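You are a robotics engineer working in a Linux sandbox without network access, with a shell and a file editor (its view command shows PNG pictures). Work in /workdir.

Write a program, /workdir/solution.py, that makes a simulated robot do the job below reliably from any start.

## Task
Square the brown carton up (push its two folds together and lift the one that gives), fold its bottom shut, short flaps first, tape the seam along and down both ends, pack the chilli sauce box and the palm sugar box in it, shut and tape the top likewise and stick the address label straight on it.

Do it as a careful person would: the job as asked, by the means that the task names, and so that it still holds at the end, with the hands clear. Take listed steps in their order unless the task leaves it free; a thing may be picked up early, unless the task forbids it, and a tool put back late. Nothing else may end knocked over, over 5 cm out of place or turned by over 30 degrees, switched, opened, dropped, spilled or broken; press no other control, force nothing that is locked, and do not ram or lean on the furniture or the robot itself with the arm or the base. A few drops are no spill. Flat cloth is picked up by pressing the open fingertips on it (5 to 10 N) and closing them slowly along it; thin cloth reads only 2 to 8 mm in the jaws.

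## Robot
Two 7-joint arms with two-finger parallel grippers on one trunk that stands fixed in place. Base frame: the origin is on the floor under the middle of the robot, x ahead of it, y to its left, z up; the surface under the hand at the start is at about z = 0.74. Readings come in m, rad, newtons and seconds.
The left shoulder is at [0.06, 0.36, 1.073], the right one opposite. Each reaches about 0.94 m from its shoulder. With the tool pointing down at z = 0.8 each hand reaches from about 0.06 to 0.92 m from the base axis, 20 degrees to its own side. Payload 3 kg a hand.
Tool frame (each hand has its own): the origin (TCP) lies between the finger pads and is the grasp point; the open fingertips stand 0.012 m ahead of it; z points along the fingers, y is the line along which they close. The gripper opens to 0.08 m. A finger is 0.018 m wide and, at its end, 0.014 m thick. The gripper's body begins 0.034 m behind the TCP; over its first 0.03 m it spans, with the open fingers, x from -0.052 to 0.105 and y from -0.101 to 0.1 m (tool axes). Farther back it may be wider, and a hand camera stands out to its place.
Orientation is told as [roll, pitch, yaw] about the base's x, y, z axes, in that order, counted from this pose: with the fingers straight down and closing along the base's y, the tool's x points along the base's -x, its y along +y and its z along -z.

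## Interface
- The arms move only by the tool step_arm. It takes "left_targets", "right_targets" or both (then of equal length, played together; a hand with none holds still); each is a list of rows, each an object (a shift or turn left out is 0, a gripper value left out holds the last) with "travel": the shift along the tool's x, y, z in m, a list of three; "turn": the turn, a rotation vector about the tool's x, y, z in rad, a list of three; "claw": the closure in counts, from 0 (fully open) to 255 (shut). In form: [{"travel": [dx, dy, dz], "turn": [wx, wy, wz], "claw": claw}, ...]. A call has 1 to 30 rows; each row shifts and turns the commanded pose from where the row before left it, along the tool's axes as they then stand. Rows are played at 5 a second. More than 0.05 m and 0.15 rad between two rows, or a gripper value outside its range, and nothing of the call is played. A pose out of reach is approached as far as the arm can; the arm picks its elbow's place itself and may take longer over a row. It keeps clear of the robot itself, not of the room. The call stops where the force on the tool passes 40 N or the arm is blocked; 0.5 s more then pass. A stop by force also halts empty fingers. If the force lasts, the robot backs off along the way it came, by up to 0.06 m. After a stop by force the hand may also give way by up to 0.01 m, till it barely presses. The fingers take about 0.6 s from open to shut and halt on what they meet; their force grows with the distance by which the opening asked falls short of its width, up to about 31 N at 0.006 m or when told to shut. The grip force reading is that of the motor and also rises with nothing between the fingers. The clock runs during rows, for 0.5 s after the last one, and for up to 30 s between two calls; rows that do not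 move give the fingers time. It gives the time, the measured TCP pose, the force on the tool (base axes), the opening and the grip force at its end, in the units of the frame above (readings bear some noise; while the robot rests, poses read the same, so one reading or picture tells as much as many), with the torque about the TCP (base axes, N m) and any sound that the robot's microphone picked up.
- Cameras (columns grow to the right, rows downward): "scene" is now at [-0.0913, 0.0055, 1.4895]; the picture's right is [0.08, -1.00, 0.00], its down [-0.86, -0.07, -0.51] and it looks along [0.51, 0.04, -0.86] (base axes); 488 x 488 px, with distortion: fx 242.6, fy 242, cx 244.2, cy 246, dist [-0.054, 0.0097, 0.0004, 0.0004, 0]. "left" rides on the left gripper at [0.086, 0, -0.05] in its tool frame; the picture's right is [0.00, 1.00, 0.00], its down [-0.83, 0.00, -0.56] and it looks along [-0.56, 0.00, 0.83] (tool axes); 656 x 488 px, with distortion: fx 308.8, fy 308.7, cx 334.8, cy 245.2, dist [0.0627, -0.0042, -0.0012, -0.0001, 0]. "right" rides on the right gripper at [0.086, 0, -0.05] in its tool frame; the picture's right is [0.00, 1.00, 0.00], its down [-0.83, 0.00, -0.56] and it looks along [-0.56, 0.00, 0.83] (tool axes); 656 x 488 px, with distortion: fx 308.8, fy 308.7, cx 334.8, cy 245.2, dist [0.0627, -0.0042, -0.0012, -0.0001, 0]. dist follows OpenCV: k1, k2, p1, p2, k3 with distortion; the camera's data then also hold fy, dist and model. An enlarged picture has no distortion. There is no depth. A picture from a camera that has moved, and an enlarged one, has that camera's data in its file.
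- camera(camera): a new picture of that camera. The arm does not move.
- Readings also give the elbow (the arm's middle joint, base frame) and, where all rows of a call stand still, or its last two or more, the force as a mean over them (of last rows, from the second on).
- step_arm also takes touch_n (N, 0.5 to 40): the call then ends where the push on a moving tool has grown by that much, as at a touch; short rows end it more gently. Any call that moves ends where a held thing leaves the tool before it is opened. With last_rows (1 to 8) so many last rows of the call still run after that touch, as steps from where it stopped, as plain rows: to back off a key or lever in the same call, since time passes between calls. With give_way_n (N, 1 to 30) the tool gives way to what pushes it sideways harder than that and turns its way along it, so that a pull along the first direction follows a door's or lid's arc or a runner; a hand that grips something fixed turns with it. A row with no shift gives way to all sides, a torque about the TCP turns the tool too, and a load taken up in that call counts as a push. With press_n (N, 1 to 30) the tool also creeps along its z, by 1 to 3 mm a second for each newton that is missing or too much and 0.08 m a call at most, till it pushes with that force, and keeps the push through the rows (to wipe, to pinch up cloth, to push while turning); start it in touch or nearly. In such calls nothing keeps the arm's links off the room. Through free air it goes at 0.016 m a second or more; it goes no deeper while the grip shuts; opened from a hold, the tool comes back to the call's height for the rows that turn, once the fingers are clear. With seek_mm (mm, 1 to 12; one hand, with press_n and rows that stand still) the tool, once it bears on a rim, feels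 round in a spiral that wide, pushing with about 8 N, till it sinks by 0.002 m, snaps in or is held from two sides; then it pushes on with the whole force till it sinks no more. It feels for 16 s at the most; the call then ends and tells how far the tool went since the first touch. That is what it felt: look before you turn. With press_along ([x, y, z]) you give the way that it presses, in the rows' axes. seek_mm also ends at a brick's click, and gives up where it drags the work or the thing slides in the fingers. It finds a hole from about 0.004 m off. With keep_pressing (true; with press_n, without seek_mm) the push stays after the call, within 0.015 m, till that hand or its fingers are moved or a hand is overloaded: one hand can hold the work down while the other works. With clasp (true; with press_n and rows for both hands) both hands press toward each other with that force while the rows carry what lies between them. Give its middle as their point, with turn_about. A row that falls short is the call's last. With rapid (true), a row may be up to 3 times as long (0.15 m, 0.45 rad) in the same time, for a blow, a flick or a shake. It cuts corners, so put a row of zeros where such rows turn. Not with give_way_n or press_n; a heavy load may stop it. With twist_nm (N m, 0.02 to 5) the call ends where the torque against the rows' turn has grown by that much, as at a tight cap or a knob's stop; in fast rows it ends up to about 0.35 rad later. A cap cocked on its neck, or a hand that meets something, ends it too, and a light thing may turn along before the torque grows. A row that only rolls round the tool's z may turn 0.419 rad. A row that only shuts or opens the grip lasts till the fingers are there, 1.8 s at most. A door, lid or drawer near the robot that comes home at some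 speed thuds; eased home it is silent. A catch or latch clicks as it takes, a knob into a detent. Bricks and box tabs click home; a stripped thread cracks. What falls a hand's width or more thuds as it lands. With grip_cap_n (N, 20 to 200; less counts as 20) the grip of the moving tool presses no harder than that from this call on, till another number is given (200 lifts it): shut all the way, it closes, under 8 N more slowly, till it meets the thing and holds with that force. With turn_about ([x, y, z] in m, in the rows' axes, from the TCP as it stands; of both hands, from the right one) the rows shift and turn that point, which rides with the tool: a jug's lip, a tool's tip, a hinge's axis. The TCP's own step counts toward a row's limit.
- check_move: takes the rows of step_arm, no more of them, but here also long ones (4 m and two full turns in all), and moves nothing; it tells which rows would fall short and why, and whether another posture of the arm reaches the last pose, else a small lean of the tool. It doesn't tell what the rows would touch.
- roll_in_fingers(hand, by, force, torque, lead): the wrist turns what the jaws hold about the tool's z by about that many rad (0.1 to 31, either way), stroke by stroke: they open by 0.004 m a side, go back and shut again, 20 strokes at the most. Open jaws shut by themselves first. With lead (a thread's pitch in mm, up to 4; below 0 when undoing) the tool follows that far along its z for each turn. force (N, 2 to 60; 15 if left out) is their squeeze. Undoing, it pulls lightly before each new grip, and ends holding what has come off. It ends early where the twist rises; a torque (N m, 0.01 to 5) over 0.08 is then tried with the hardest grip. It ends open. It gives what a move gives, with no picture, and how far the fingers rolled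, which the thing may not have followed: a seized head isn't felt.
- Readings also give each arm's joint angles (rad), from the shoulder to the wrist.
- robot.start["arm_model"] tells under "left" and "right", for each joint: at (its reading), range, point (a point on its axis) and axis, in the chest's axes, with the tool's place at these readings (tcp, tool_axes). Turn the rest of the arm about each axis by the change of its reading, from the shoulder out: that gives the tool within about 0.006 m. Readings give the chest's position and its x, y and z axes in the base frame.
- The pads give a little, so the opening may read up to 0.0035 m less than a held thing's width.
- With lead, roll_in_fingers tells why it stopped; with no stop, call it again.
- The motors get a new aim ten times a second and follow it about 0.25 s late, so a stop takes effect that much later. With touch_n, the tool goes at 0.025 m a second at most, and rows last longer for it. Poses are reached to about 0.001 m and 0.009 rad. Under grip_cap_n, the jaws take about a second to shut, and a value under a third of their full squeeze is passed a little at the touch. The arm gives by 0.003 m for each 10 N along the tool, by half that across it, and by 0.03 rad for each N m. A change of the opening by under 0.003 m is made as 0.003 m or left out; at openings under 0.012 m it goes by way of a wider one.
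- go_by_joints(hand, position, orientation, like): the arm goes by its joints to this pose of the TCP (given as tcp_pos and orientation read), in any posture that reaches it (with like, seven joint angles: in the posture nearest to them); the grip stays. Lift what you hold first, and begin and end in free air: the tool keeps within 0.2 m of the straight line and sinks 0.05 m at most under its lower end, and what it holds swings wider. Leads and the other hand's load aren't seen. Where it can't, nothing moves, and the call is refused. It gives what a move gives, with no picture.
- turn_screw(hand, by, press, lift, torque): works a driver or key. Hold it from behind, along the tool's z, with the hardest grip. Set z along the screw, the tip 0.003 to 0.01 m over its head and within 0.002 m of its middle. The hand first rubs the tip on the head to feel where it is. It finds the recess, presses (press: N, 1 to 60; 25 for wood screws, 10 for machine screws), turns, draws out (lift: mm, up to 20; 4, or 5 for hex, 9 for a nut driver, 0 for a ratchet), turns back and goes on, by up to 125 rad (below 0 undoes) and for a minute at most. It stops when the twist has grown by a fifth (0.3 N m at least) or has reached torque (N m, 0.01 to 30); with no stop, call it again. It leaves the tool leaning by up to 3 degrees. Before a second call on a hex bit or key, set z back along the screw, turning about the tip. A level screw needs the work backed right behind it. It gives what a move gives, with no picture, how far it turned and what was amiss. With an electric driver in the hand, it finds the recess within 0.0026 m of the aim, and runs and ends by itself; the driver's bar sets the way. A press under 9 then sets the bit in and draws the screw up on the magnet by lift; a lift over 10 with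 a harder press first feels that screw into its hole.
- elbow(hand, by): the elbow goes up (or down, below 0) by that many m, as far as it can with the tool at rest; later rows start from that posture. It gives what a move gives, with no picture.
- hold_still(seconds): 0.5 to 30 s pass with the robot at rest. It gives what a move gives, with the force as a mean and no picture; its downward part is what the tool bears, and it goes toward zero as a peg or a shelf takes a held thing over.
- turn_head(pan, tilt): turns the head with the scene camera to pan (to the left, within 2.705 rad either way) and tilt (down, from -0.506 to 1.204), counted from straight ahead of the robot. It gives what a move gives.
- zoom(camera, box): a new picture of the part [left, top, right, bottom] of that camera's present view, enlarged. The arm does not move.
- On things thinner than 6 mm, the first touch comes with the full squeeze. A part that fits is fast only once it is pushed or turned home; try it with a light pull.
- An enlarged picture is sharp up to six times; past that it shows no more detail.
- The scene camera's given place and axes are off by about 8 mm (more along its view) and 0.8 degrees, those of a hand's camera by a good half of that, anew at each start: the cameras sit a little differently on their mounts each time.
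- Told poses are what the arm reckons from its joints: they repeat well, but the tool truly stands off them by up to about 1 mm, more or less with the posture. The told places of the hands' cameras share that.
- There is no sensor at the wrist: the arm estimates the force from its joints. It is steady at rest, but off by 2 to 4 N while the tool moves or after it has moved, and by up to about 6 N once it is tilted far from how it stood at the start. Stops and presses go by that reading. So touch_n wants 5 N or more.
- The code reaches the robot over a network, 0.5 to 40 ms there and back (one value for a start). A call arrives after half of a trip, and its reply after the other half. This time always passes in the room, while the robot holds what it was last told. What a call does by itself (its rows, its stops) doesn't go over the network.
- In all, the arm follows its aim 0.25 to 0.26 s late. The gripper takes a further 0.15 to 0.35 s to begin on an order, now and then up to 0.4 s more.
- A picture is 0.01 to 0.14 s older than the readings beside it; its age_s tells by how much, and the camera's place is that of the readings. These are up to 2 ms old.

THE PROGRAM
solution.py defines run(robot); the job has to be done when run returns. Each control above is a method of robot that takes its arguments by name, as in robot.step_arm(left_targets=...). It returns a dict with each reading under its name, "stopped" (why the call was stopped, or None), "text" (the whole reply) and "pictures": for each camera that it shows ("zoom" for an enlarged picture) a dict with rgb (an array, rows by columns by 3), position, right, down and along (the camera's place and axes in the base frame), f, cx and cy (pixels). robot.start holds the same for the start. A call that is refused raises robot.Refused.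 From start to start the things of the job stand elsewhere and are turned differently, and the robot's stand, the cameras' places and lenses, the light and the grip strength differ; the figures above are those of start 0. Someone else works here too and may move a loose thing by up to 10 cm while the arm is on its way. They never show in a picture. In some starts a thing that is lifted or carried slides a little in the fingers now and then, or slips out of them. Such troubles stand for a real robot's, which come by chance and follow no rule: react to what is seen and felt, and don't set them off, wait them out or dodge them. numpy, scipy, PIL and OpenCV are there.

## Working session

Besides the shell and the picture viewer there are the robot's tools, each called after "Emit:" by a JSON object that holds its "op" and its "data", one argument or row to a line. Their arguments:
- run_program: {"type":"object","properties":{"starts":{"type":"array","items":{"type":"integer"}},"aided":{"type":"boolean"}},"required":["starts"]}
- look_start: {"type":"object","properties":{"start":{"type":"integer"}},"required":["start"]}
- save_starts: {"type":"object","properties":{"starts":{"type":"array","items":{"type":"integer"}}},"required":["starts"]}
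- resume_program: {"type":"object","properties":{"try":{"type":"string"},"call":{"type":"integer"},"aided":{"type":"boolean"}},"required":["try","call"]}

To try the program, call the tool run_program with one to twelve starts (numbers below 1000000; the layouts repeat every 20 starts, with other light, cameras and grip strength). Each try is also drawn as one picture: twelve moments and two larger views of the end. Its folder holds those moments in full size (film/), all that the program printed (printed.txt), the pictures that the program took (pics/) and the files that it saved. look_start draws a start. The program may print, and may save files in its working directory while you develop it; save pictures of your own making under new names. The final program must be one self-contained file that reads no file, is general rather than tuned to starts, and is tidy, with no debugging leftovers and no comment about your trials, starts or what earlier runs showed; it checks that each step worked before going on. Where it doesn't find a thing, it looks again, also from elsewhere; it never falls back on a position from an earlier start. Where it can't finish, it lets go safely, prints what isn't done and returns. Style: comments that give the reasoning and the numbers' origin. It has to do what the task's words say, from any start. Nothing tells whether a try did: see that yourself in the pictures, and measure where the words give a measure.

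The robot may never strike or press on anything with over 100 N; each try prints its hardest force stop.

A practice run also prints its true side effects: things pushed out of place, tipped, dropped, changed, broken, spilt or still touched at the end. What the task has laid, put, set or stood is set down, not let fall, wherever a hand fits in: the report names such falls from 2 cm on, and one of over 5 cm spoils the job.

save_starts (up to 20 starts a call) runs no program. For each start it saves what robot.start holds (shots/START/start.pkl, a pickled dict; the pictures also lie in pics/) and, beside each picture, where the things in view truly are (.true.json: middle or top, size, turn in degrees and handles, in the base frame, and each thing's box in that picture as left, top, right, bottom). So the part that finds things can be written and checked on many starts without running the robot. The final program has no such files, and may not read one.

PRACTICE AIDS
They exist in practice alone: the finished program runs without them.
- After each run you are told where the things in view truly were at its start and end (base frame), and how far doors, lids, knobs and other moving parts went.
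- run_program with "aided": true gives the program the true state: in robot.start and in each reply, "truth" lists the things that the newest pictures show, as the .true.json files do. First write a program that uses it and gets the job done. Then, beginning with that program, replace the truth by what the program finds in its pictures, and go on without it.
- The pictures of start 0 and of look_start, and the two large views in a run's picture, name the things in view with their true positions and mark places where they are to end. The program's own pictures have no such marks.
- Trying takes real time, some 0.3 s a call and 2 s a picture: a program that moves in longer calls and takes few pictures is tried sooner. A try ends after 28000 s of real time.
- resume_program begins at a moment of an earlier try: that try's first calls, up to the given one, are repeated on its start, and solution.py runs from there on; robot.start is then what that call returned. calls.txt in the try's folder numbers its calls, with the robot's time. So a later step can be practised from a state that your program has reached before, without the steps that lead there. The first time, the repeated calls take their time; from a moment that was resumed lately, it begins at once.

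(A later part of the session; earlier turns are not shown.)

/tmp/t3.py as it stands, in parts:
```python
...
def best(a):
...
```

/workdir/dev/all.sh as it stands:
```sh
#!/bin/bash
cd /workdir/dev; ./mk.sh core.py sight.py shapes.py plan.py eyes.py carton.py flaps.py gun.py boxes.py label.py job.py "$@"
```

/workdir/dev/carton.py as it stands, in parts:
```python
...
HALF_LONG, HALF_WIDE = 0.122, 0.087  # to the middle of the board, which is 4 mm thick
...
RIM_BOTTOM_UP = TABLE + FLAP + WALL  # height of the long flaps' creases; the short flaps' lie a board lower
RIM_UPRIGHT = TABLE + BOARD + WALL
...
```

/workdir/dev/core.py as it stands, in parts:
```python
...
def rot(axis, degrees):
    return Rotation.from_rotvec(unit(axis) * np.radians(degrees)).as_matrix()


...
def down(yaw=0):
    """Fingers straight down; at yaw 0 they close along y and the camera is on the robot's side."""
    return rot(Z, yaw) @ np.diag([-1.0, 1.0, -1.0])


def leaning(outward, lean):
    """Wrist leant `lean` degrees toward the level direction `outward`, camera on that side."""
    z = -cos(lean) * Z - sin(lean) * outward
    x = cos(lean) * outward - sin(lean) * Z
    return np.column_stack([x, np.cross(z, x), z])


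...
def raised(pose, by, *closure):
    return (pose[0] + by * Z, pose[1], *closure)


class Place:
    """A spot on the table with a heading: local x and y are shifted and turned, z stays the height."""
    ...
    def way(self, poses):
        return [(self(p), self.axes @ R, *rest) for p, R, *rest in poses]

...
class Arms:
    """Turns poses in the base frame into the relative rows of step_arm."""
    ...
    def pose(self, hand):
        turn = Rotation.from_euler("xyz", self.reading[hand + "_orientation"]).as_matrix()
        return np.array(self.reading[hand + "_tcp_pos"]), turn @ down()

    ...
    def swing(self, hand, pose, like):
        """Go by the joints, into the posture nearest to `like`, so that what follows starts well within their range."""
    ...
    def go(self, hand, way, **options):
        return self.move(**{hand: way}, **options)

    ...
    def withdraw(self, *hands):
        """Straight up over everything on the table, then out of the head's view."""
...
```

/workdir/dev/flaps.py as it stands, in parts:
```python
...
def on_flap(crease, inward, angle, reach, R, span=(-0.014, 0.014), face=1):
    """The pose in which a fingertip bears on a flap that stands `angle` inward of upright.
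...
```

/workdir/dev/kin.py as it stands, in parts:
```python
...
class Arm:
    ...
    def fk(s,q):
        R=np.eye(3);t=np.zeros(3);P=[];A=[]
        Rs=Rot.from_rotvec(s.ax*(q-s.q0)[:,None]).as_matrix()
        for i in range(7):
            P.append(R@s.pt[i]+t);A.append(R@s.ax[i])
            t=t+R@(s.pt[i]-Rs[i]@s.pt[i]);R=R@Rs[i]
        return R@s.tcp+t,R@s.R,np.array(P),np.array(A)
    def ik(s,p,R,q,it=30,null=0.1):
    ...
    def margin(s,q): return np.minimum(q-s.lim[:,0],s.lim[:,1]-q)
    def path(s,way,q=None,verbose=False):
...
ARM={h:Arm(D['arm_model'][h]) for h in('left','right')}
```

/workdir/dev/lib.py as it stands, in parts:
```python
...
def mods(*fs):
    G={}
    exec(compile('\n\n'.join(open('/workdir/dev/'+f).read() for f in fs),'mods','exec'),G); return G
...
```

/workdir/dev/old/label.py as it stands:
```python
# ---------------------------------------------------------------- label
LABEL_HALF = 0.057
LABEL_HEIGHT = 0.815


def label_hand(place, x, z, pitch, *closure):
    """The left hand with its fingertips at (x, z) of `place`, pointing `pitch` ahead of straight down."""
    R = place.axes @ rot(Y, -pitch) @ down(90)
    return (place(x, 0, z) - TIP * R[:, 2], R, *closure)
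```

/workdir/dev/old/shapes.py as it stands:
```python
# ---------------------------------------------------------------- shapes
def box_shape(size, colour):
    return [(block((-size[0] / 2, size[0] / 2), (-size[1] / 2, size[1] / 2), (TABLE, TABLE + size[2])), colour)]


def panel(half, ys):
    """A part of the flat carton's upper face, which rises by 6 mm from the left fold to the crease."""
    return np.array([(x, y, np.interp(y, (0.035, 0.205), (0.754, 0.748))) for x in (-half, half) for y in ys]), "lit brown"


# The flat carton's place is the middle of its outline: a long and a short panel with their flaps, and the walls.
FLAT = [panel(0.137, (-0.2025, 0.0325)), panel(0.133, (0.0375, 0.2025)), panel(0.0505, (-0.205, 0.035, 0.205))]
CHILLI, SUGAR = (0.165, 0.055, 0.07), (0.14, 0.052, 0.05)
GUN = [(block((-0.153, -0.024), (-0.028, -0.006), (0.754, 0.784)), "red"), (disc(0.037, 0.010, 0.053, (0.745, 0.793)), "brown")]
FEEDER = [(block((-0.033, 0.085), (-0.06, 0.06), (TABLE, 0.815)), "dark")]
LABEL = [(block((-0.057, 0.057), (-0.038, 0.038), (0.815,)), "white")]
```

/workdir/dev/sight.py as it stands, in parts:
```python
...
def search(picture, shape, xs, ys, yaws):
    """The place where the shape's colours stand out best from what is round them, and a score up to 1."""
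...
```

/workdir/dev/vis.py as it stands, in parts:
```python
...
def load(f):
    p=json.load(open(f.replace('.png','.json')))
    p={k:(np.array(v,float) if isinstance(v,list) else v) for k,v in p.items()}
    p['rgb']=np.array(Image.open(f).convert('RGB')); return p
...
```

View /workdir/runs/079_start24/film/11_193s.png

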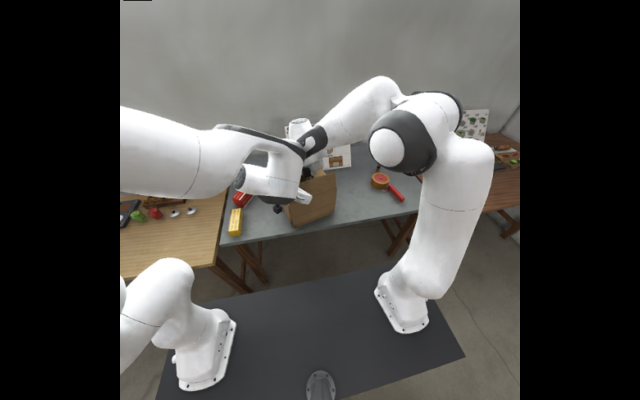

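```bash
cd /workdir/dev; ls old; grep -n "near" old/flaps.py | head -20; ls ../runs | tail -30; cat base.py | head -40
```

```text
boxes.py
carton.py
core.py
flaps.py
gun.py
label.py
shapes.py
sight.py
22:    """Bend the far long flap outward, and with `both` the near one too; they spring back halfway.
24:    The empty carton weighs 1 N, so the pushes must cancel, or else the left hand holds the near flap.
27:    near, far = [[(*on_flap(np.array([side * HALF_WIDE, 0, rim]), -side * X, angle, reach, R, face=-1), SHUT)
31:        near = [(np.array([-HALF_WIDE, 0.085, rim + FLAP - 0.011]), leaning(Y, 30), claw(0.04))] * len(far)
32:    ways = carton.way(near), carton.way(far)
44:    """Fold the short flaps, then the near and the far long one; ends with the left hand holding these two."""
46:    # it stands 35 mm beyond the seam with its camera over the spread flap, to leave room for the near flap.
58:    # The near flap: the fingertip slides toward the crease as it pushes, which holds the carton down.
59:    near = [on_flap(np.array([-HALF_WIDE, y, rim]), X, angle, reach, leaning(rot(Z, swing) @ -X, 45))
62:    near = near if both else near[2:]
63:    R = near[0][1]
65:    arms.go("left", [clear] + carton.way([(np.array([-0.19, 0.16, rim + 0.1]), R), (near[0][0] + (-0.025, 0.015, 0.02), R), near[0]]))
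66:    arms.go("left", carton.way(near[1:-2]), step=0.008); show(arms,'near 42'); pk(arms); joints(arms,'left')
69:    arms.go("left", carton.way(near[-2:]), step=0.008); show(arms,'near 90'); pk(arms)
71:    # The far flap is drawn in by the farther of two open fingers; the nearer one then lands on the near flap.
055_start21
056_start21
057_start21
058_start21
059_start21
060_start21
061_start21
062_start21
063_start21
064_start21
065_start21
066_start21
067_start21
068_start21
069_start21
070_start21
071_start21
072_start21
073_start21
074_start21
075_start21
076_start100
076_start104
076_start106
076_start110
076_start117
076_start119
077_start24
078_start24
079_start24
import numpy as np, cv2
from scipy.spatial.transform import Rotation as Rot
R0=np.diag([-1.,1.,-1.])
X,Y,Z=np.eye(3)
rad=np.radians
def rpy2R(o): return Rot.from_euler('xyz',o).as_matrix()@R0
def R2rpy(R): return Rot.from_matrix(R@R0.T).as_euler('xyz')
def rot(axis,deg): return Rot.from_rotvec(np.array(axis,float)/np.linalg.norm(axis)*rad(deg)).as_matrix()
def unit(v): return np.array(v,float)/np.linalg.norm(v)
def tool(z,x):
    z=unit(z); x=unit(np.array(x,float)-z*(z@x)); return np.c_[x,np.cross(z,x),z]
def down(yaw): return rot(Z,yaw)@R0
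class B:
    def __init__(s,robot):
        s.r=robot; s.last=robot.start; s.cmd={}
        for h in('left','right'): s.sync(h)
    def meas(s,h): return (np.array(s.last[h+'_tcp_pos']),rpy2R(s.last[h+'_orientation']))
    def sync(s,h): s.cmd[h]=s.meas(h)
    def force(s,h): return np.array(s.last[h+'_contact_force'])
    def move(s,left=None,right=None,v=0.04,w=0.14,**k):
        """left/right: list of (p,R[,claw]) of equal length"""
        ways={h:(x if isinstance(x,list) else [x]) for h,x in(('left',left),('right',right)) if x is not None}
        rows={h:[] for h in ways}; poses={h:[] for h in ways}; cur={h:s.cmd[h] for h in ways}
        for i in range(len(next(iter(ways.values())))):
            n=1;seg={}
            for h in ways:
                p,R=ways[h][i][:2]; p=cur[h][0] if p is None else np.array(p,float); R=cur[h][1] if R is None else R
                d=p-cur[h][0]; rv=Rot.from_matrix(cur[h][1].T@R).as_rotvec(); seg[h]=(d,rv,p,R)
                n=max(n,int(np.ceil(max(np.linalg.norm(d)/v,np.linalg.norm(rv)/w)-1e-6)))
            for h,(d,rv,p,R) in seg.items():
                for j in range(n):
                    Ri=cur[h][1]@Rot.from_rotvec(rv*j/n).as_matrix()
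                    row={'travel':(Ri.T@d/n).tolist(),'turn':(rv/n).tolist()}
                    if len(ways[h][i])>2 and j==0: row['claw']=int(ways[h][i][2])
                    rows[h].append(row); poses[h].append((cur[h][0]+d*(j+1)/n,Ri@Rot.from_rotvec(rv/n).as_matrix()))
                cur[h]=(p,R)
        N=len(next(iter(rows.values())))
        for i in range(0,N,30):
            s.last=s.r.step_arm(**{h+'_targets':rows[h][i:i+30] for h in ways},**k)
            for h in ways:
```

```bash
cd /workdir/dev; cat > /tmp/k1.py <<'E'
import sys; sys.path.insert(0,'/workdir/dev')
from kin import *
np.set_printoptions(suppress=True,precision=3,linewidth=200)
for h,q in (('left',[2.1,0.1,-1.2,2.3,2.,0.,-1.9]),('left',[0.6,0,0.3,2.2,2.9,-0.1,-2.9]),('left',[1.3,0.3,-0.8,2.3,1.9,0.9,-2.4]),('right',[0.6,0.3,-0.1,2.,0.1,0.8,-2.9])):
    p,R,P,A=ARM[h].fk(np.array(q)); print(h,p,'z',R[:,2]); print(P[[3,4,6]])
print(ARM['left'].lim)
E
python3 /tmp/k1.py; grep -h -A3 "near 42" ../runs/0[3-7]*/printed.txt | cut -c1-260 | tail -20
```

```text
left [ 0.469 -0.02   1.017] z [ 0.498 -0.526 -0.69 ]
[[0.095 0.268 1.384]
 [0.318 0.018 1.179]
 [0.42  0.033 1.086]]
left [ 0.415 -0.046  1.029] z [ 0.483 -0.571 -0.664]
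[[0.111 0.295 1.389]
 [0.334 0.014 1.23 ]
 [0.367 0.011 1.095]]
left [0.528 0.002 0.944] z [ 0.17  -0.848 -0.503]
[[0.157 0.233 1.358]
 [0.438 0.135 1.102]
 [0.511 0.087 0.994]]
right [ 0.592 -0.06   0.954] z [ 0.019  0.059 -0.998]
[[ 0.206 -0.27   1.351]
 [ 0.508 -0.11   1.157]
 [ 0.59  -0.066  1.054]]
[[-2.862  2.862]
 [-1.728  1.728]
 [-2.862  2.862]
 [ 0.105  3.037]
 [-2.862  2.862]
 [-0.576  3.124]
 [-3.648  2.077]]
--
near 42 l:[ 0.443 -0.023  0.99 ] F[-1.9 -2.5  7.2] w0.0 r:[ 0.561 -0.068  0.938] F[1.7 0.4 6.2] w0.0799
 babo=-43 frbo=34 lebo=89 lewa=89 ribo=89 [0.445, -0.096, 0.876] -74.0 90
left q [-0.53  0.17  1.37  2.65  0.28 -0.35 -0.39] elbow [0.16 0.33 1.38]
near 90 l:[ 0.464 -0.019  0.948] F[ 0.5 -4.7  5.9] w0.0 r:[ 0.645 -0.128  1.047] F[ 0.5 -0.3  0.5] w0.06
--
near 42 l:[ 0.452 -0.02   0.906] F[-2.5 -2.2  4.2] w0.0 r:[ 0.57  -0.071  0.856] F[-0.7 -1.1  4.6] w0.0799
 bato=-43 frbo=90 frto=33 leto=88 lewa=88 ribo=90 rito=88 [0.454, -0.104, 0.792] 103.0 90
left q [-0.93 -0.82  1.8   2.43  2.26  0.66 -1.71] elbow [-0.02  0.12  1.28]
near 90 l:[ 0.473 -0.017  0.865] F[ 3.  -3.   8.2] w0.0 r:[ 0.651 -0.134  0.964] F[-0.2 -1.6 -0.2] w0.06
--
near 42 l:[ 0.451 -0.02   0.904] F[-1.4 -1.9  1.8] w0.0 r:[ 0.57  -0.072  0.854] F[-0.4 -1.8  5.8] w0.0799
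 bato=-43 frbo=90 frto=33 leto=89 lewa=88 ribo=90 rito=90 [0.455, -0.104, 0.792] 103.0 90
left q [-0.93 -0.83  1.8   2.43  2.27  0.66 -1.71] elbow [-0.02  0.12  1.27]
near 90 l:[ 0.472 -0.017  0.863] F[ 3.3 -4.8  8.5] w0.0 r:[ 0.652 -0.134  0.963] F[-0.2 -1.1  0.5] w0.06
--
near 42 l:[ 0.451 -0.02   0.905] F[-3.  -2.3  2.1] w0.0 r:[ 0.57  -0.071  0.854] F[-0.1 -1.5  5.7] w0.0799
 bato=-43 frbo=90 frto=33 leto=90 lewa=88 ribo=90 rito=90 [0.455, -0.104, 0.792] 103.0 90
left q [-0.93 -0.83  1.8   2.43  2.26  0.66 -1.71] elbow [-0.02  0.11  1.27]
near 90 l:[ 0.472 -0.017  0.863] F[ 0.8 -3.7  7.7] w0.0 r:[ 0.651 -0.134  0.963] F[ 0.3 -0.7 -0.3] w0.06
```

```bash
cd /workdir/dev; cat > clr.py <<'E'
import sys; sys.path.insert(0,'/workdir/dev')
from kin import *
from lib import mods
np.set_printoptions(suppress=True,precision=2,linewidth=200)
G=mods('core.py','sight.py','shapes.py','plan.py','eyes.py','carton.py','flaps.py','gun.py','boxes.py','label.py')
def caps(h,q):
    p,R,P,A=ARM[h].fk(q); z=R[:,2]
    J7=P[6]+z*((P[4]-P[6])@z)
    return [('up',P[0],P[3],.07),('fore',P[3],P[4],.06),('wrist',P[4]-A[5]*.05,P[4]+A[5]*.05,.055),('l7',J7-.04*z,p-.11*z,.048),
            ('hand',p-.07*z-.075*R[:,1],p-.07*z+.075*R[:,1],.032),('cam',p-.06*z+.09*R[:,0]-.02*R[:,1],p-.06*z+.09*R[:,0]+.02*R[:,1],.025),('fing',p,p-.05*z,.012)]
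T=np.linspace(0,1,9)[:,None]
def clear(ql,qr):
    L,Rr=caps('left',ql),caps('right',qr); best=(9,'')
    for n,a,b,r in L:
        for m,c,d,s in Rr:
            g=np.linalg.norm((a+T*(b-a))[:,None]-(c+T*(d-c))[None],axis=2).min()-r-s
            if g<best[0]: best=(round(float(g),3),n+'-'+m)
    return best
def family(h,pose,n=60,seed=0):
    rng=np.random.default_rng(seed); A=ARM[h]; out=[]
    for i in range(n):
        q0=A.lim[:,0]+rng.random(7)*(A.lim[:,1]-A.lim[:,0]); q0[1]=rng.uniform(-.5,1); q0[3]=2.2
        q,e=A.ik(*pose[:2],q0,it=50,null=0.0)
        if e<1e-3 and A.margin(q).min()>.15: out.append(q)
    return out
E
cat > /tmp/k2.py <<'E'
from clr import *
globals().update({k:G[k] for k in('Place','on_flap','leaning','HALF_WIDE','HALF_LONG','RIM_BOTTOM_UP','RIM_UPRIGHT')})
ql=np.array([2.1,0.1,-1.2,2.3,2.,0.,-1.9]); qr=np.array([0.6,0.3,-0.1,2.,0.1,0.8,-2.9])
C=Place(0.552,-0.084,13.9); rim=RIM_BOTTOM_UP
pr=C.way([on_flap(np.array([0.035,-HALF_LONG,rim-.004]),Y,90,.075,down(180),span=(.04,.054))])[0]
qr=ARM['right'].ik(*pr,qr,null=0)[0]
pl=C.way([on_flap(np.array([-HALF_WIDE,.07,rim]),X,13,.066,leaning(rot(Z,-65)@-X,45))])[0]
ql=ARM['left'].ik(*pl,ql,null=0)[0]; print('failed',clear(ql,qr),ql)
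pl=C.way([on_flap(np.array([-HALF_WIDE,.07,rim]),X,42,.056,leaning(rot(Z,-65)@-X,45))])[0]
for q in sorted(family('left',pl,120),key=lambda q:q[4]):
    e=ARM['left'].fk(q)[2]
    if e[3][2]>1.2: print(q,clear(q,qr),e[3],e[4])
E
PYTHONPATH=. python3 /tmp/k2.py
```

```text
Traceback (most recent call last):
  File "/tmp/k2.py", line 1, in <module>
    from clr import *
  File "/workdir/dev/clr.py", line 2, in <module>
    from kin import *
  File "/workdir/dev/kin.py", line 3, in <module>
    from base import *
  File "/workdir/dev/base.py", line 1, in <module>
    import numpy as np, cv2
ModuleNotFoundError: No module named 'cv2'
```

```bash
cd /workdir/dev; echo $PYTHONPATH; sed -i '1i import sys; sys.path.insert(0,"/workdir/dev")' /tmp/k2.py; python3 /tmp/k2.py
```

```text
failed (0.045, 'l7-wrist') [ 2.12  0.08 -1.18  2.33  1.99  0.02 -1.9 ]
[-0.49  0.32  1.07  2.23 -2.18 -0.03  1.75] (0.035, 'hand-hand') [0.22 0.36 1.36] [0.45 0.14 1.14]
[ 2.48 -0.44 -1.89  2.3  -2.01  0.08  1.48] (0.035, 'hand-hand') [0.23 0.4  1.35] [0.44 0.15 1.13]
[ 2.44 -0.49 -1.84  2.31 -1.98  0.13  1.42] (0.035, 'hand-hand') [0.24 0.41 1.34] [0.44 0.15 1.12]
[ 2.41 -0.53 -1.81  2.32 -1.96  0.16  1.38] (0.035, 'hand-hand') [0.25 0.42 1.34] [0.44 0.15 1.12]
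[-0.86  1.02  1.52  2.39 -1.96  0.57  1.08] (0.035, 'hand-hand') [0.3  0.51 1.23] [0.42 0.16 1.1 ]
[-0.8   0.7   1.42  2.35 -1.94  0.31  1.25] (0.035, 'hand-hand') [0.27 0.46 1.31] [0.43 0.16 1.11]
[ 1.2   0.17 -0.68  2.47 -0.98 -0.41  0.75] (0.035, 'hand-hand') [0.15 0.27 1.37] [0.4  0.16 1.09]
[ 1.07  0.15 -0.55  2.49 -0.92 -0.39  0.68] (0.035, 'hand-hand') [0.15 0.28 1.37] [0.39 0.16 1.08]
[ 0.96  0.14 -0.42  2.5  -0.87 -0.38  0.63] (0.035, 'hand-hand') [0.16 0.28 1.38] [0.39 0.16 1.08]
[ 0.95  0.14 -0.41  2.5  -0.87 -0.38  0.62] (0.035, 'hand-hand') [0.16 0.28 1.38] [0.39 0.16 1.08]
[ 0.46  0.12  0.12  2.54 -0.66 -0.34  0.4 ] (0.035, 'hand-hand') [0.16 0.3  1.38] [0.37 0.16 1.08]
[ 0.38  0.12  0.2   2.54 -0.62 -0.34  0.36] (0.035, 'hand-hand') [0.16 0.3  1.38] [0.37 0.15 1.07]
[ 0.06  0.13  0.57  2.57 -0.44 -0.32  0.18] (0.035, 'hand-hand') [0.17 0.31 1.38] [0.35 0.15 1.07]
[-0.29  0.18  1.    2.59 -0.08 -0.31 -0.16] (0.035, 'hand-hand') [0.17 0.32 1.38] [0.33 0.13 1.07]
[-0.4   0.22  1.18  2.59  0.19 -0.32 -0.42] (0.035, 'hand-hand') [0.18 0.33 1.37] [0.32 0.11 1.08]
[ 2.69 -0.28 -1.84  2.56  0.5  -0.33 -0.7 ] (0.035, 'hand-hand') [0.19 0.34 1.37] [0.31 0.09 1.09]
[ 2.69 -0.28 -1.84  2.56  0.5  -0.33 -0.71] (0.035, 'hand-hand') [0.19 0.34 1.37] [0.31 0.09 1.09]
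[-0.99 -0.3   1.83  2.34  1.94  0.24 -1.77] (0.035, 'hand-hand') [0.06 0.22 1.37] [0.32 0.03 1.14]
[ 2.14  0.28 -1.29  2.34  1.94  0.23 -1.78] (0.035, 'hand-hand') [0.07 0.22 1.37] [0.32 0.03 1.15]
[ 2.13  0.27 -1.28  2.34  1.94  0.22 -1.79] (0.035, 'hand-hand') [0.07 0.23 1.37] [0.32 0.03 1.15]
[-1.09 -0.22  1.95  2.33  1.96  0.18 -1.83] (0.035, 'hand-hand') [0.08 0.24 1.37] [0.32 0.02 1.15]
[ 1.91  0.17 -1.04  2.31  1.98  0.13 -1.89] (0.035, 'hand-hand') [0.1  0.25 1.38] [0.33 0.02 1.15]
[-0.82 -0.8   1.59  2.41  1.98  0.67 -1.5 ] (0.035, 'hand-hand') [-0.03  0.14  1.29] [0.31 0.04 1.13]
[-1.28 -0.16  2.15  2.31  1.98  0.12 -1.9 ] (0.035, 'hand-hand') [0.1  0.25 1.38] [0.33 0.02 1.15]
[-1.55 -0.12  2.43  2.29  2.02  0.07 -1.97] (0.035, 'hand-hand') [0.11 0.26 1.38] [0.33 0.02 1.16]
[ 1.42  0.11 -0.54  2.28  2.04  0.05 -2.  ] (0.035, 'hand-hand') [0.12 0.26 1.38] [0.33 0.02 1.16]
[ 1.3   0.11 -0.42  2.28  2.05  0.04 -2.03] (0.035, 'hand-hand') [0.12 0.26 1.38] [0.34 0.02 1.16]
[ 0.68  0.11  0.2   2.25  2.14 -0.01 -2.16] (0.03, 'wrist-wrist') [0.14 0.28 1.38] [0.34 0.02 1.17]
[ 0.53  0.11  0.35  2.24  2.17 -0.02 -2.21] (0.028, 'wrist-wrist') [0.14 0.28 1.38] [0.35 0.02 1.17]
[ 0.44  0.12  0.44  2.23  2.2  -0.03 -2.24] (0.027, 'wrist-wrist') [0.15 0.28 1.38] [0.35 0.02 1.17]
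[ 0.31  0.13  0.56  2.21  2.25 -0.05 -2.31] (0.026, 'wrist-wrist') [0.15 0.28 1.38] [0.36 0.02 1.17]
[ 0.28  0.14  0.6   2.21  2.27 -0.05 -2.34] (0.025, 'wrist-wrist') [0.15 0.28 1.38] [0.36 0.02 1.18]
[ 0.2   0.15  0.68  2.19  2.33 -0.07 -2.42] (0.024, 'wrist-wrist') [0.16 0.29 1.38] [0.36 0.02 1.18]
[ 0.08  0.18  0.78  2.16  2.5  -0.09 -2.62] (0.025, 'wrist-wrist') [0.17 0.29 1.37] [0.38 0.02 1.19]
[ 0.07  0.18  0.78  2.15  2.51 -0.09 -2.64] (0.025, 'wrist-wrist') [0.17 0.29 1.37] [0.38 0.02 1.19]
```

```bash
cd /workdir/dev; cat > /tmp/k3.py <<'E'
import sys; sys.path.insert(0,'/workdir/dev')
from clr import *
globals().update({k:G[k] for k in('Place','on_flap','leaning','HALF_WIDE','HALF_LONG','RIM_BOTTOM_UP','RIM_UPRIGHT')})
L=pickle.load(open('layouts.pkl','rb')); print(type(L), L[0] if isinstance(L,(list,dict)) else '')
for w in [(0.44,-0.08,15),(0.44,-0.2,10),(0.5,-0.08,15),(0.52,-0.24,5),(0.55,-0.04,20),(0.605,-0.11,15),(0.59,-0.22,15)]:
  for rim in (RIM_BOTTOM_UP,RIM_UPRIGHT):
    C=Place(*w)
    pr=C.way([on_flap(np.array([0.035,-HALF_LONG,rim-.004]),Y,90,.075,down(180),span=(.04,.054))])[0]
    qr=ARM['right'].ik(*pr,np.array([0.6,0.3,-0.1,2.,0.1,0.8,-2.9]),null=0)[0]
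    s='%s %.2f '%(w,rim)
    for lean in (45,38):
        pl=C.way([on_flap(np.array([-HALF_WIDE,.07,rim]),X,42,.056,leaning(rot(Z,-65)@-X,lean))])[0]
        q,e=ARM['left'].ik(*pl,np.array([0.46,0.12,0.12,2.54,-0.66,-0.34,0.4]),null=0,it=60)
        s+=' | %d e%.3f %s %s'%(lean,e,np.round(q,1),clear(q,qr))
    print(s)
E
python3 /tmp/k3.py
```

```text
<class 'dict'> {'flat': (0.43, -0.037, 22.0), 'chilli': (0.462, 0.191, 8.0), 'sugar': (0.472, 0.337, -175.0), 'label': (0.646, 0.199, -26.0), 'gun': (0.589, -0.509, 16.0), 'edge': (0.3, 0.48), 'leaflet': (0.78, -0.174, -3.0)}
(0.44, -0.08, 15) 0.93  | 45 e0.000 [ 0.7 -0.1  0.2  2.8  0.1 -0.4 -0. ] (0.035, 'hand-hand') | 38 e0.000 [ 0.6 -0.1  0.3  2.8 -0.3 -0.2  0.3] (0.029, 'hand-hand')
(0.44, -0.08, 15) 0.84  | 45 e0.057 [ 0.9  0.2  0.   2.8  0.1 -0.6 -0. ] (0.037, 'hand-hand') | 38 e0.000 [ 0.9  0.2  0.   2.8  0.1 -0.5 -0. ] (0.029, 'hand-hand')
(0.44, -0.2, 10) 0.93  | 45 e0.000 [ 1.1  0.1  0.   2.5  0.3 -0.3 -0.2] (0.035, 'hand-hand') | 38 e0.000 [ 1.5  0.1 -0.5  2.5 -0.2 -0.1  0.2] (0.029, 'hand-hand')
(0.44, -0.2, 10) 0.84  | 45 e0.000 [ 1.   0.4  0.   2.5  0.2 -0.5 -0.1] (0.035, 'hand-hand') | 38 e0.000 [ 1.1  0.3 -0.   2.5  0.2 -0.3 -0.1] (0.026, 'l7-wrist')
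(0.5, -0.08, 15) 0.93  | 45 e0.000 [ 0.7  0.   0.1  2.7 -0.3 -0.4  0.1] (0.035, 'hand-hand') | 38 e0.000 [-0.8  0.1  1.4  2.5 -1.3 -0.1  1. ] (0.029, 'hand-hand')
(0.5, -0.08, 15) 0.84  | 45 e0.022 [ 0.7  0.3  0.   2.7 -0.1 -0.6  0. ] (0.035, 'hand-hand') | 38 e0.000 [ 0.8  0.2  0.   2.7 -0.2 -0.4  0.1] (0.029, 'hand-hand')
(0.52, -0.24, 5) 0.93  | 45 e0.000 [ 0.6  0.3  0.2  2.2 -0.5 -0.2  0.3] (0.035, 'hand-hand') | 38 e0.000 [ 0.3  0.4  0.6  2.2 -0.7  0.   0.4] (0.024, 'l7-wrist')
(0.52, -0.24, 5) 0.84  | 45 e0.000 [ 0.8  0.5  0.1  2.2 -0.3 -0.4  0.1] (0.035, 'hand-hand') | 38 e0.000 [ 0.7  0.5  0.2  2.2 -0.4 -0.2  0.2] (0.02, 'l7-wrist')
(0.55, -0.04, 20) 0.93  | 45 e0.000 [ 0.6  0.   0.   2.7 -0.3 -0.4  0.2] (0.035, 'hand-hand') | 38 e0.000 [-0.7  0.1  1.3  2.5 -1.1 -0.1  0.8] (0.028, 'l7-wrist')
(0.55, -0.04, 20) 0.84  | 45 e0.014 [ 0.7  0.3  0.   2.6 -0.2 -0.6  0. ] (0.035, 'hand-hand') | 38 e0.000 [ 0.7  0.2 -0.   2.6 -0.2 -0.4  0.1] (0.027, 'l7-wrist')
(0.605, -0.11, 15) 0.93  | 45 e0.000 [ 0.4  0.3  0.2  2.3 -0.8 -0.3  0.5] (0.035, 'hand-hand') | 38 e0.000 [-0.2  0.3  0.8  2.3 -0.9  0.   0.5] (0.023, 'l7-wrist')
(0.605, -0.11, 15) 0.84  | 45 e0.000 [ 0.6  0.5  0.   2.3 -0.4 -0.5  0.2] (0.035, 'hand-hand') | 38 e0.000 [ 0.5  0.4  0.1  2.3 -0.5 -0.2  0.3] (0.021, 'l7-wrist')
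(0.59, -0.22, 15) 0.93  | 45 e0.000 [ 0.8  0.4 -0.   2.2 -0.2 -0.2  0.2] (0.028, 'l7-wrist') | 38 e0.000 [ 0.5  0.4  0.3  2.1 -0.6  0.1  0.4] (0.014, 'l7-wrist')
(0.59, -0.22, 15) 0.84  | 45 e0.000 [ 0.9  0.6 -0.   2.1 -0.1 -0.3  0.1] (0.027, 'l7-wrist') | 38 e0.000 [ 0.8  0.5  0.   2.1 -0.2 -0.1  0.1] (0.012, 'l7-wrist')
```

```bash
cd /workdir/dev; cat >> clr.py <<'E'
def pairs(ql,qr,k=5):
    out=[]
    for n,a,b,r in caps('left',ql):
        for m,c,d,s in caps('right',qr):
            out.append((round(float(np.linalg.norm((a+T*(b-a))[:,None]-(c+T*(d-c))[None],axis=2).min()-r-s),3),n+'-'+m))
    return sorted(out)[:k]
E
cat > /tmp/k2.py <<'E'
import sys; sys.path.insert(0,'/workdir/dev')
from clr import *
globals().update({k:G[k] for k in('Place','on_flap','leaning','HALF_WIDE','HALF_LONG','RIM_BOTTOM_UP','RIM_UPRIGHT')})
ql=np.array([2.1,0.1,-1.2,2.3,2.,0.,-1.9]); qr=np.array([0.6,0.3,-0.1,2.,0.1,0.8,-2.9])
C=Place(0.552,-0.084,13.9); rim=RIM_BOTTOM_UP
pr=C.way([on_flap(np.array([0.035,-HALF_LONG,rim-.004]),Y,90,.075,down(180),span=(.04,.054))])[0]
qr=ARM['right'].ik(*pr,qr,null=0)[0]
pl=C.way([on_flap(np.array([-HALF_WIDE,.07,rim]),X,13,.066,leaning(rot(Z,-65)@-X,45))])[0]
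ql=ARM['left'].ik(np.array([0.446,-0.032,1.0]),pl[1],ql,null=0)[0]; print('failed',pairs(ql,qr),ql)
for ql,p in(([-0.53,0.17,1.37,2.65,0.28,-0.35,-0.39],[0.561,-0.068,0.938]),([-0.93,-0.82,1.8,2.43,2.26,0.66,-1.71],[0.57,-0.071,0.856])):
    q=ARM['right'].ik(np.array(p),pr[1],qr,null=0)[0]; print('ok',pairs(np.array(ql),q),q)
E
python3 /tmp/k2.py; grep -h "meet the" ../runs/*/printed.txt | cut -c1-200 | sort | uniq | head -20; grep -h "right q" ../runs/0[3-7]*/printed.txt | tail -5
```

```text
failed [(0.045, 'l7-wrist'), (0.053, 'hand-wrist'), (0.054, 'hand-hand'), (0.064, 'wrist-wrist'), (0.065, 'wrist-fore')] [ 2.11  0.11 -1.17  2.33  2.    0.04 -1.89]
ok [(0.036, 'hand-hand'), (0.042, 'l7-wrist'), (0.054, 'hand-wrist'), (0.06, 'fing-hand'), (0.078, 'fing-l7')] [ 0.63  0.26 -0.1   2.09  0.04  0.79 -2.88]
ok [(0.037, 'hand-hand'), (0.046, 'l7-wrist'), (0.057, 'wrist-wrist'), (0.058, 'hand-wrist'), (0.062, 'fing-hand')] [ 0.61  0.43 -0.1   2.09  0.07  0.63 -2.91]
0.06 15 left hand would fall short: row 1, 2 (row 1: the arm would meet the other arm; short by 0.004 m and 0.035 rad; another posture of the arm reaches the 
0.06 25 left hand would fall short: row 1, 2 (row 1: the arm would meet the other arm; short by 0.019 m and 0.017 rad; another posture of the arm reaches the 
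0.06 5 left hand would fall short: row 1, 2 (row 1: the arm would meet the other arm; short by 0.011 m and 0.175 rad; another posture of the arm reaches the 
0.075 15 left hand would fall short: row 2 (row 2: the arm would meet the other arm; short by 0.02 m and 0.0 rad; another posture of the arm reaches the last p
0.075 25 left hand would fall short: row 2 (row 2: the arm would meet the other arm; short by 0.02 m and 0.0 rad; another posture of the arm reaches the last p
0.075 5 left hand would fall short: row 1, 2 (row 1: the arm would meet the other arm; short by 0.001 m and 0.052 rad; another posture of the arm reaches the 
20 -45 0 0.08 [-0.66  0.66 -0.34] left hand would fall short: row 6, 7, 8, 9, 10, 11, 12 (row 6: the arm would meet the other arm; short by 0.007 m and 0.0 rad; no clear posture reaches the last pose 
25 -45 20 0.06 [-0.84  0.36 -0.4 ] left hand would fall short: row 6, 7, 8, 9, 10, 11, 12 (row 6: the arm would meet the other arm; short by 0.017 m and 0.0 rad; no clear posture reaches the last pose
35 -45 0 0.06 [-0.58  0.58 -0.57] left hand would fall short: row 7, 8, 9, 10 (row 7: the arm would meet the other arm; short by 0.014 m and 0.0 rad; another posture of the arm reaches the last pose)
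35 -45 20 0.06 [-0.79  0.3  -0.54] left hand would fall short: row 7, 8 (row 7: the arm would meet the other arm; short by 0.022 m and 0.0 rad; another posture of the arm reaches the last pose)
35 -65 0 0.06 [-0.35  0.74 -0.57] left hand would fall short: row 7, 8 (row 7: the arm would meet the other arm; short by 0.006 m and 0.0 rad; another posture of the arm reaches the last pose)
35 -65 30 0.06 [-0.75  0.43 -0.5 ] left hand would fall short: row 7, 12 (row 7: the arm would meet the other arm; short by 0.014 m and 0.0 rad; another posture of the arm reaches the last pose)
45 -25 0 0.035 [-0.64  0.3  -0.71] left hand would fall short: row 7 (row 7: the arm would meet the other arm; short by 0.003 m and 0.0 rad; another posture of the arm reaches the last pose)
TROUBLE call 145 left hand out of reach, approached as far as the arm can: row 8 (row 8: the arm would meet the other arm; short by 0.007 m and 0.0 rad) [('<lambda>', 1138), ('shut', 1192), ('shut_fla
TROUBLE left hand out of reach, approached as far as the arm can: row 10 (row 10: the arm would meet the other arm; short by 0.029 m and 0.0 rad) [('job', 613), ('shut_flaps', 507), ('go', 173), ('mov
TROUBLE left hand out of reach, approached as far as the arm can: row 8 (row 8: the arm would meet the other arm; short by 0.008 m and 0.122 rad) [('job', 613), ('shut_flaps', 507), ('go', 173), ('mov
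TROUBLE right hand out of reach, approached as far as the arm can: row 6 (row 6: the arm would meet the other arm; short by 0.01 m and 0.0 rad) [478, 502, 488, 152, 144]
left hand out of reach, approached as far as the arm can: row 14 (row 14: the arm would meet the other arm; short by 0.006 m and 0.0 rad)
right q [ 0.06  0.15 -0.11  2.02  0.02  0.98 -1.64] elbow [ 0.19 -0.36  1.37]
right q [ 0.    0.05 -0.16  2.13  0.    0.95 -1.23] elbow [ 0.16 -0.37  1.38]
right q [-0.02  0.13 -0.21  2.04  0.03  0.97 -1.81] elbow [ 0.18 -0.38  1.38]
right q [ 0.03  0.13 -0.24  2.04  0.04  0.97 -2.06] elbow [ 0.18 -0.38  1.38]
right q [ 0.05 -0.02 -0.32  2.23 -0.02  0.93 -2.09] elbow [ 0.13 -0.38  1.39]
```

```bash
cd /workdir/dev; cat > /tmp/k4.py <<'E'
import sys; sys.path.insert(0,'/workdir/dev')
from clr import *
globals().update({k:G[k] for k in('Place','on_flap','leaning','HALF_WIDE','HALF_LONG','RIM_BOTTOM_UP','RIM_UPRIGHT')})
C=Place(0.53,-0.1,15); rim=RIM_BOTTOM_UP-.04
pr=C.way([on_flap(np.array([0.035,-HALF_LONG,rim-.004]),Y,90,.075,down(180),span=(.04,.054))])[0]
for q in sorted(family('right',pr,80),key=lambda q:q[6]):
    e=ARM['right'].fk(q)[2]
    if e[3][2]>1.1 and q[1]>0: print(q,e[3],e[4])
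E
python3 /tmp/k4.py
```

```text
[ 1.39  0.51 -0.93  2.11  0.58  0.79 -3.3 ] [ 0.16 -0.18  1.32] [ 0.48 -0.1   1.1 ]
[ 1.39  0.51 -0.92  2.11  0.58  0.79 -3.3 ] [ 0.16 -0.18  1.32] [ 0.48 -0.1   1.1 ]
[ 1.14  0.39 -0.66  2.13  0.36  0.73 -3.16] [ 0.18 -0.22  1.34] [ 0.48 -0.11  1.1 ]
[ 1.09  0.38 -0.61  2.13  0.33  0.72 -3.14] [ 0.19 -0.22  1.34] [ 0.48 -0.11  1.1 ]
[ 1.07  0.38 -0.59  2.13  0.32  0.72 -3.13] [ 0.19 -0.22  1.34] [ 0.48 -0.11  1.1 ]
[ 1.03  0.37 -0.54  2.13  0.29  0.71 -3.11] [ 0.19 -0.23  1.34] [ 0.48 -0.12  1.1 ]
[ 0.84  0.33 -0.35  2.14  0.18  0.7  -3.04] [ 0.2  -0.25  1.35] [ 0.48 -0.12  1.1 ]
[ 0.78  0.33 -0.29  2.14  0.14  0.69 -3.01] [ 0.2  -0.25  1.35] [ 0.48 -0.12  1.1 ]
[ 0.57  0.31 -0.08  2.14  0.04  0.69 -2.94] [ 0.21 -0.27  1.35] [ 0.49 -0.13  1.1 ]
[ 0.55  0.31 -0.06  2.14  0.03  0.69 -2.93] [ 0.21 -0.27  1.35] [ 0.49 -0.13  1.1 ]
[ 0.35  0.32  0.14  2.14 -0.07  0.69 -2.87] [ 0.22 -0.29  1.35] [ 0.49 -0.14  1.1 ]
[-0.16  0.4   0.66  2.13 -0.36  0.73 -2.66] [ 0.25 -0.34  1.34] [ 0.5  -0.15  1.1 ]
[-0.51  0.6   1.05  2.1  -0.71  0.85 -2.44] [ 0.28 -0.4   1.31] [ 0.51 -0.16  1.1 ]
[-0.55  0.64  1.09  2.09 -0.75  0.87 -2.42] [ 0.28 -0.41  1.3 ] [ 0.52 -0.16  1.1 ]
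[-0.56  0.66  1.11  2.09 -0.78  0.89 -2.4 ] [ 0.29 -0.42  1.3 ] [ 0.52 -0.17  1.1 ]
```

```bash
cd /workdir/dev; cat > /tmp/x.py <<'E'
import re
def margin(robot,arms,hand,d):
    R=arms.aim[hand][1]
    r=robot.check_move(**{hand+'_targets':[{'travel':(R.T@d*0.005).tolist()}]*16})
    m=re.search(r'row (\d+): ([^;]*)',r['text'])
    return '%dmm(%s)'%(5*int(m.group(1))-5,m.group(2)[-9:]) if m else '>80'
def run(robot):
    np.set_printoptions(suppress=True,linewidth=250); arms=Arms(robot)
    q=lambda h:np.round(arms.reading[h+'_joint angles'],1)
    for w in [(0.46,-0.08,15),(0.605,-0.11,15),(0.53,-0.23,10)]:
      for rim in (RIM_BOTTOM_UP,RIM_UPRIGHT+0.01):
        C=Place(*w); print(w,round(rim,2))
        for rn,rl in(('nat',(0.6,0.3,-0.1,2,0,0.8,-2.9)),('out',(-0.7,0.9,1.3,2.1,-1.1,1.1,-2.2))):
          arms.withdraw()
          pr=C.way([on_flap(np.array([0.035,-HALF_LONG,rim-.004]),Y,90,.075,down(180),span=(.04,.054))])[0]
          arms.swing('right',raised(pr,0.1),rl); arms.go('right',pr)
          for ln,ll,lean in(('outer',(0.7,0.2,0.1,2.5,-0.4,-0.4,0.2),45),('outer',(0.7,0.2,0.1,2.5,-0.4,-0.4,0.2),38),('inner',(-0.9,-0.6,1.7,2.4,2.0,0.5,-1.6),45)):
            pl=C.way([on_flap(np.array([-HALF_WIDE,.07,rim]),X,42,.056,leaning(rot(Z,-65)@-X,lean))])[0]
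            try:
                away=(pl[0]+C.axes@(-0.08,0.08,0.06),pl[1]); arms.swing('left',away,ll)
                arms.go('left',(pl[0]+C.axes@(-0.04,0,0),pl[1]),step=0.02)
                print('  ',rn,q('right'),ln,lean,q('left'),margin(robot,arms,'left',C.axes@X),'(need 40)')
            except Trouble as e: print('  ',rn,ln,lean,q('left'),str(e)[-90:])
            try: arms.go('left',away)
            except Trouble: pass
E
./all.sh /tmp/x.py
```

```text
1272 /workdir/solution.py
```

Emit:
{"op": "resume_program", "data": {
  "try": "077_start24",
  "call": 91
}}

```text
start 24: the program ran to its end; ended at 459 s after 208 calls; force stops 0; side effects: none; picture: runs/080_start24/film.png
truly, at the start (base frame, m): brown carton middle [0.605, -0.145, 0.742], turned -90.0 degrees; chilli sauce box middle [0.504, 0.037, 0.775], turned -7.0 degrees; brown carton inside top [0.56, -0.145, 0.828], turned -90.0 degrees; palm sugar box middle [0.49, 0.192, 0.765], turned -154.0 degrees; address label middle [0.725, 0.105, 0.815], turned -90.0 degrees; brown carton back wall middle [0.605, -0.315, 0.752], turned to 178.0 degrees (shut 90.0, open 0.0); brown carton back top flap middle [0.699, -0.315, 0.752], turned to 0.0 degrees (shut 90.0, open 0.0); brown carton back bottom flap middle [0.511, -0.315, 0.752], turned to 0.0 degrees (shut 90.0, open 0.0); label feeder middle [0.751, 0.105, 0.777], turned -90.0 degrees; brown carton left wall middle [0.605, -0.11, 0.749], turned to 2.0 degrees (shut 90.0, open 0.0); brown carton front top flap middle [0.699, -0.145, 0.742], turned to 0.0 degrees (shut 90.0, open 0.0); brown carton front bottom flap middle [0.511, -0.145, 0.742], turned to 0.0 degrees (shut 90.0, open 0.0); brown carton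 left top flap middle [0.695, -0.11, 0.749], turned to 0.0 degrees (shut 90.0, open 0.0); brown carton left bottom flap middle [0.515, -0.11, 0.749], turned to 0.0 degrees (shut 90.0, open 0.0); red tape gun middle [0.624, -0.571, 0.769], turned 10.0 degrees; leaflet middle [0.964, -0.23, 0.873], turned -90.0 degrees
truly, at the end (base frame, m): brown carton middle [0.555, -0.083, 0.742], turned -75.0 degrees; chilli sauce box middle [0.713, 0.258, 0.775], turned -30.0 degrees; palm sugar box middle [0.518, 0.301, 0.765], turned -180.0 degrees; address label middle [0.725, 0.105, 0.815], turned -90.0 degrees; brown carton back wall middle [0.598, -0.247, 0.752], turned to 178.0 degrees (shut 90.0, open 0.0); brown carton back bottom flap middle [0.508, -0.272, 0.752], turned to 0.0 degrees (shut 90.0, open 0.0); brown carton back top flap middle [0.689, -0.223, 0.752], turned to 0.0 degrees (shut 90.0, open 0.0); brown carton front bottom flap middle [0.464, -0.107, 0.742], turned to 0.1 degrees (shut 90.0, open 0.0); brown carton left wall middle [0.546, -0.049, 0.749], turned to 2.0 degrees (shut 90.0, open 0.0); brown carton left bottom flap middle [0.459, -0.072, 0.749], turned to 0.0 degrees (shut 90.0, open 0.0); brown carton front top flap middle [0.645, -0.059, 0.742], turned to 0.1 degrees (shut 90.0, open 0.0); brown carton left top flap middle [0.633, -0.026, 0.749], turned to 0.0 degrees (shut 90.0, open 0.0); red tape gun middle [0.624, -0.571, 0.769], turned 10.0 degrees; label feeder middle [0.751, 0.105, 0.777], turned -90.0 degrees; leaflet middle [0.964, -0.23, 0.873], turned -90.0 degrees
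truly, parts that move: brown carton back wall turns from 90 (shut) to 0 (open) degrees: 178 at the start, 178 to 178 on the way, 178 at the end; brown carton back top flap turns from 90 (shut) to 0 (open) degrees: 0 at the start, 0 to 0 on the way, 0 at the end; brown carton back bottom flap turns from 90 (shut) to 0 (open) degrees: 0 at the start, 0 to 0 on the way, 0 at the end; brown carton left wall turns from 90 (shut) to 0 (open) degrees: 2 at the start, 2 to 2 on the way, 2 at the end; brown carton front top flap turns from 90 (shut) to 0 (open) degrees: 0 at the start, 0 to 0.1 on the way, 0.1 at the end; brown carton front bottom flap turns from 90 (shut) to 0 (open) degrees: 0 at the start, 0 to 0.1 on the way, 0.1 at the end; brown carton left top flap turns from 90 (shut) to 0 (open) degrees: 0 at the start, 0 to 0 on the way, 0 at the end; brown carton left bottom flap turns from 90 (shut) to 0 (open) degrees: 0 at the start, 0 to 0 on the way, 0 at the end
)
   nat [ 0.4  0.4  0.   1.9 -0.   0.9 -3. ] outer 38 [ 1.7  0.2 -0.8  2.3  1.3  0.1 -1.2] >80 (need 40)
   nat [ 0.4  0.4  0.   1.9 -0.   0.9 -3. ] inner 45 [-0.9 -0.9  1.7  2.3  2.   0.7 -1.4] >80 (need 40)
   out [-0.6  0.9  1.3  1.8 -1.   1.2 -2.4] outer 45 [ 1.4  0.2 -0.5  2.2  1.9  0.  -1.8] >80 (need 40)
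   out [-0.6  0.9  1.3  1.8 -1.   1.2 -2.4] outer 38 [ 1.7  0.2 -0.8  2.3  1.3  0.1 -1.1] >80 (need 40)
   out [-0.6  0.9  1.3  1.8 -1.   1.2 -2.4] inner 45 [-0.9 -0.9  1.7  2.3  2.   0.7 -1.4] >80 (need 40)
(0.605, -0.11, 15) 0.85
   nat [ 0.5  0.5 -0.   1.9  0.   0.7 -3. ] outer 45 [ 0.7  0.4  0.1  2.4 -0.2 -0.5  0.1] >80 (need 40)
   nat [ 0.5  0.5 -0.   1.9  0.   0.7 -3. ] outer 38 [ 0.7  0.3 -0.1  2.4 -0.7 -0.3  0.5] 50mm(other arm) (need 40)
   nat [ 0.5  0.5 -0.   1.9  0.   0.7 -3. ] inner 45 [-1.  -1.   1.8  2.3  2.2  0.7 -1.5] >80 (need 40)
   out [-0.6  1.   1.2  1.8 -1.1  1.1 -2.4] outer 45 [ 0.7  0.4  0.   2.4 -0.2 -0.5  0.1] >80 (need 40)
   out [-0.5  1.   1.2  1.8 -1.1  1.1 -2.4] outer 38 [ 0.8  0.4 -0.1  2.4 -0.7 -0.3  0.5] >80 (need 40)
   out [-0.5  1.   1.2  1.8 -1.1  1.1 -2.4] inner 45 [-1.  -1.   1.8  2.3  2.2  0.7 -1.5] >80 (need 40)
(0.53, -0.23, 10) 0.93
   nat [ 0.3  0.1 -0.   2.3  0.   0.7 -3.1] outer 45 [ 0.8  0.3  0.3  2.3  0.8 -0.3 -0.8] >80 (need 40)
   nat [ 0.3  0.1 -0.   2.3  0.   0.7 -3.1] outer 38 [ 0.9  0.2  0.   2.3 -0.4 -0.   0.4] 45mm(other arm) (need 40)
   nat [ 0.3  0.1 -0.   2.3  0.   0.7 -3.1] inner 45 [-0.9 -0.8  1.8  2.1  1.9  0.4 -1.3] >80 (need 40)
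   out [-1.1  1.   1.5  2.2 -1.1  1.2 -2.4] outer 45 [ 0.8  0.3  0.4  2.2  0.9 -0.3 -0.8] >80 (need 40)
   out [-1.1  1.   1.5  2.2 -1.1  1.2 -2.4] outer 38 [ 0.9  0.2  0.1  2.3 -0.4 -0.   0.3] >80 (need 40)
   out [-1.1  1.   1.5  2.2 -1.1  1.2 -2.4] inner 45 [-0.9 -0.8  1.8  2.1  1.9  0.4 -1.3] >80 (need 40)
(0.53, -0.23, 10) 0.85
   nat [ 0.4  0.3 -0.1  2.3  0.1  0.5 -3.1] outer 45 [ 0.9  0.4  0.1  2.3  0.2 -0.4 -0.2] >80 (need 40)
   nat [ 0.4  0.3 -0.1  2.3  0.1  0.5 -3.1] outer 38 [ 1.   0.4  0.   2.3  0.3 -0.2 -0.3] 40mm(other arm) (need 40)
   nat [ 0.4  0.3 -0.1  2.3  0.1  0.5 -3.1] inner 45 [-1.  -0.9  2.   2.1  2.1  0.5 -1.4] >80 (need 40)
   out [-1.   0.8  1.3  2.2 -1.1  0.9 -2.3] outer 45 [ 1.   0.4  0.   2.3  0.1 -0.4 -0. ] >80 (need 40)
   out [-1.   0.8  1.3  2.2 -1.1  0.9 -2.3] outer 38 [ 1.   0.4  0.   2.3  0.2 -0.2 -0.2] >80 (need 40)
   out [-1.   0.8  1.3  2.2 -1.1  0.9 -2.3] inner 45 [-1.  -0.9  2.   2.1  2.1  0.5 -1.4] >80 (need 40)
```

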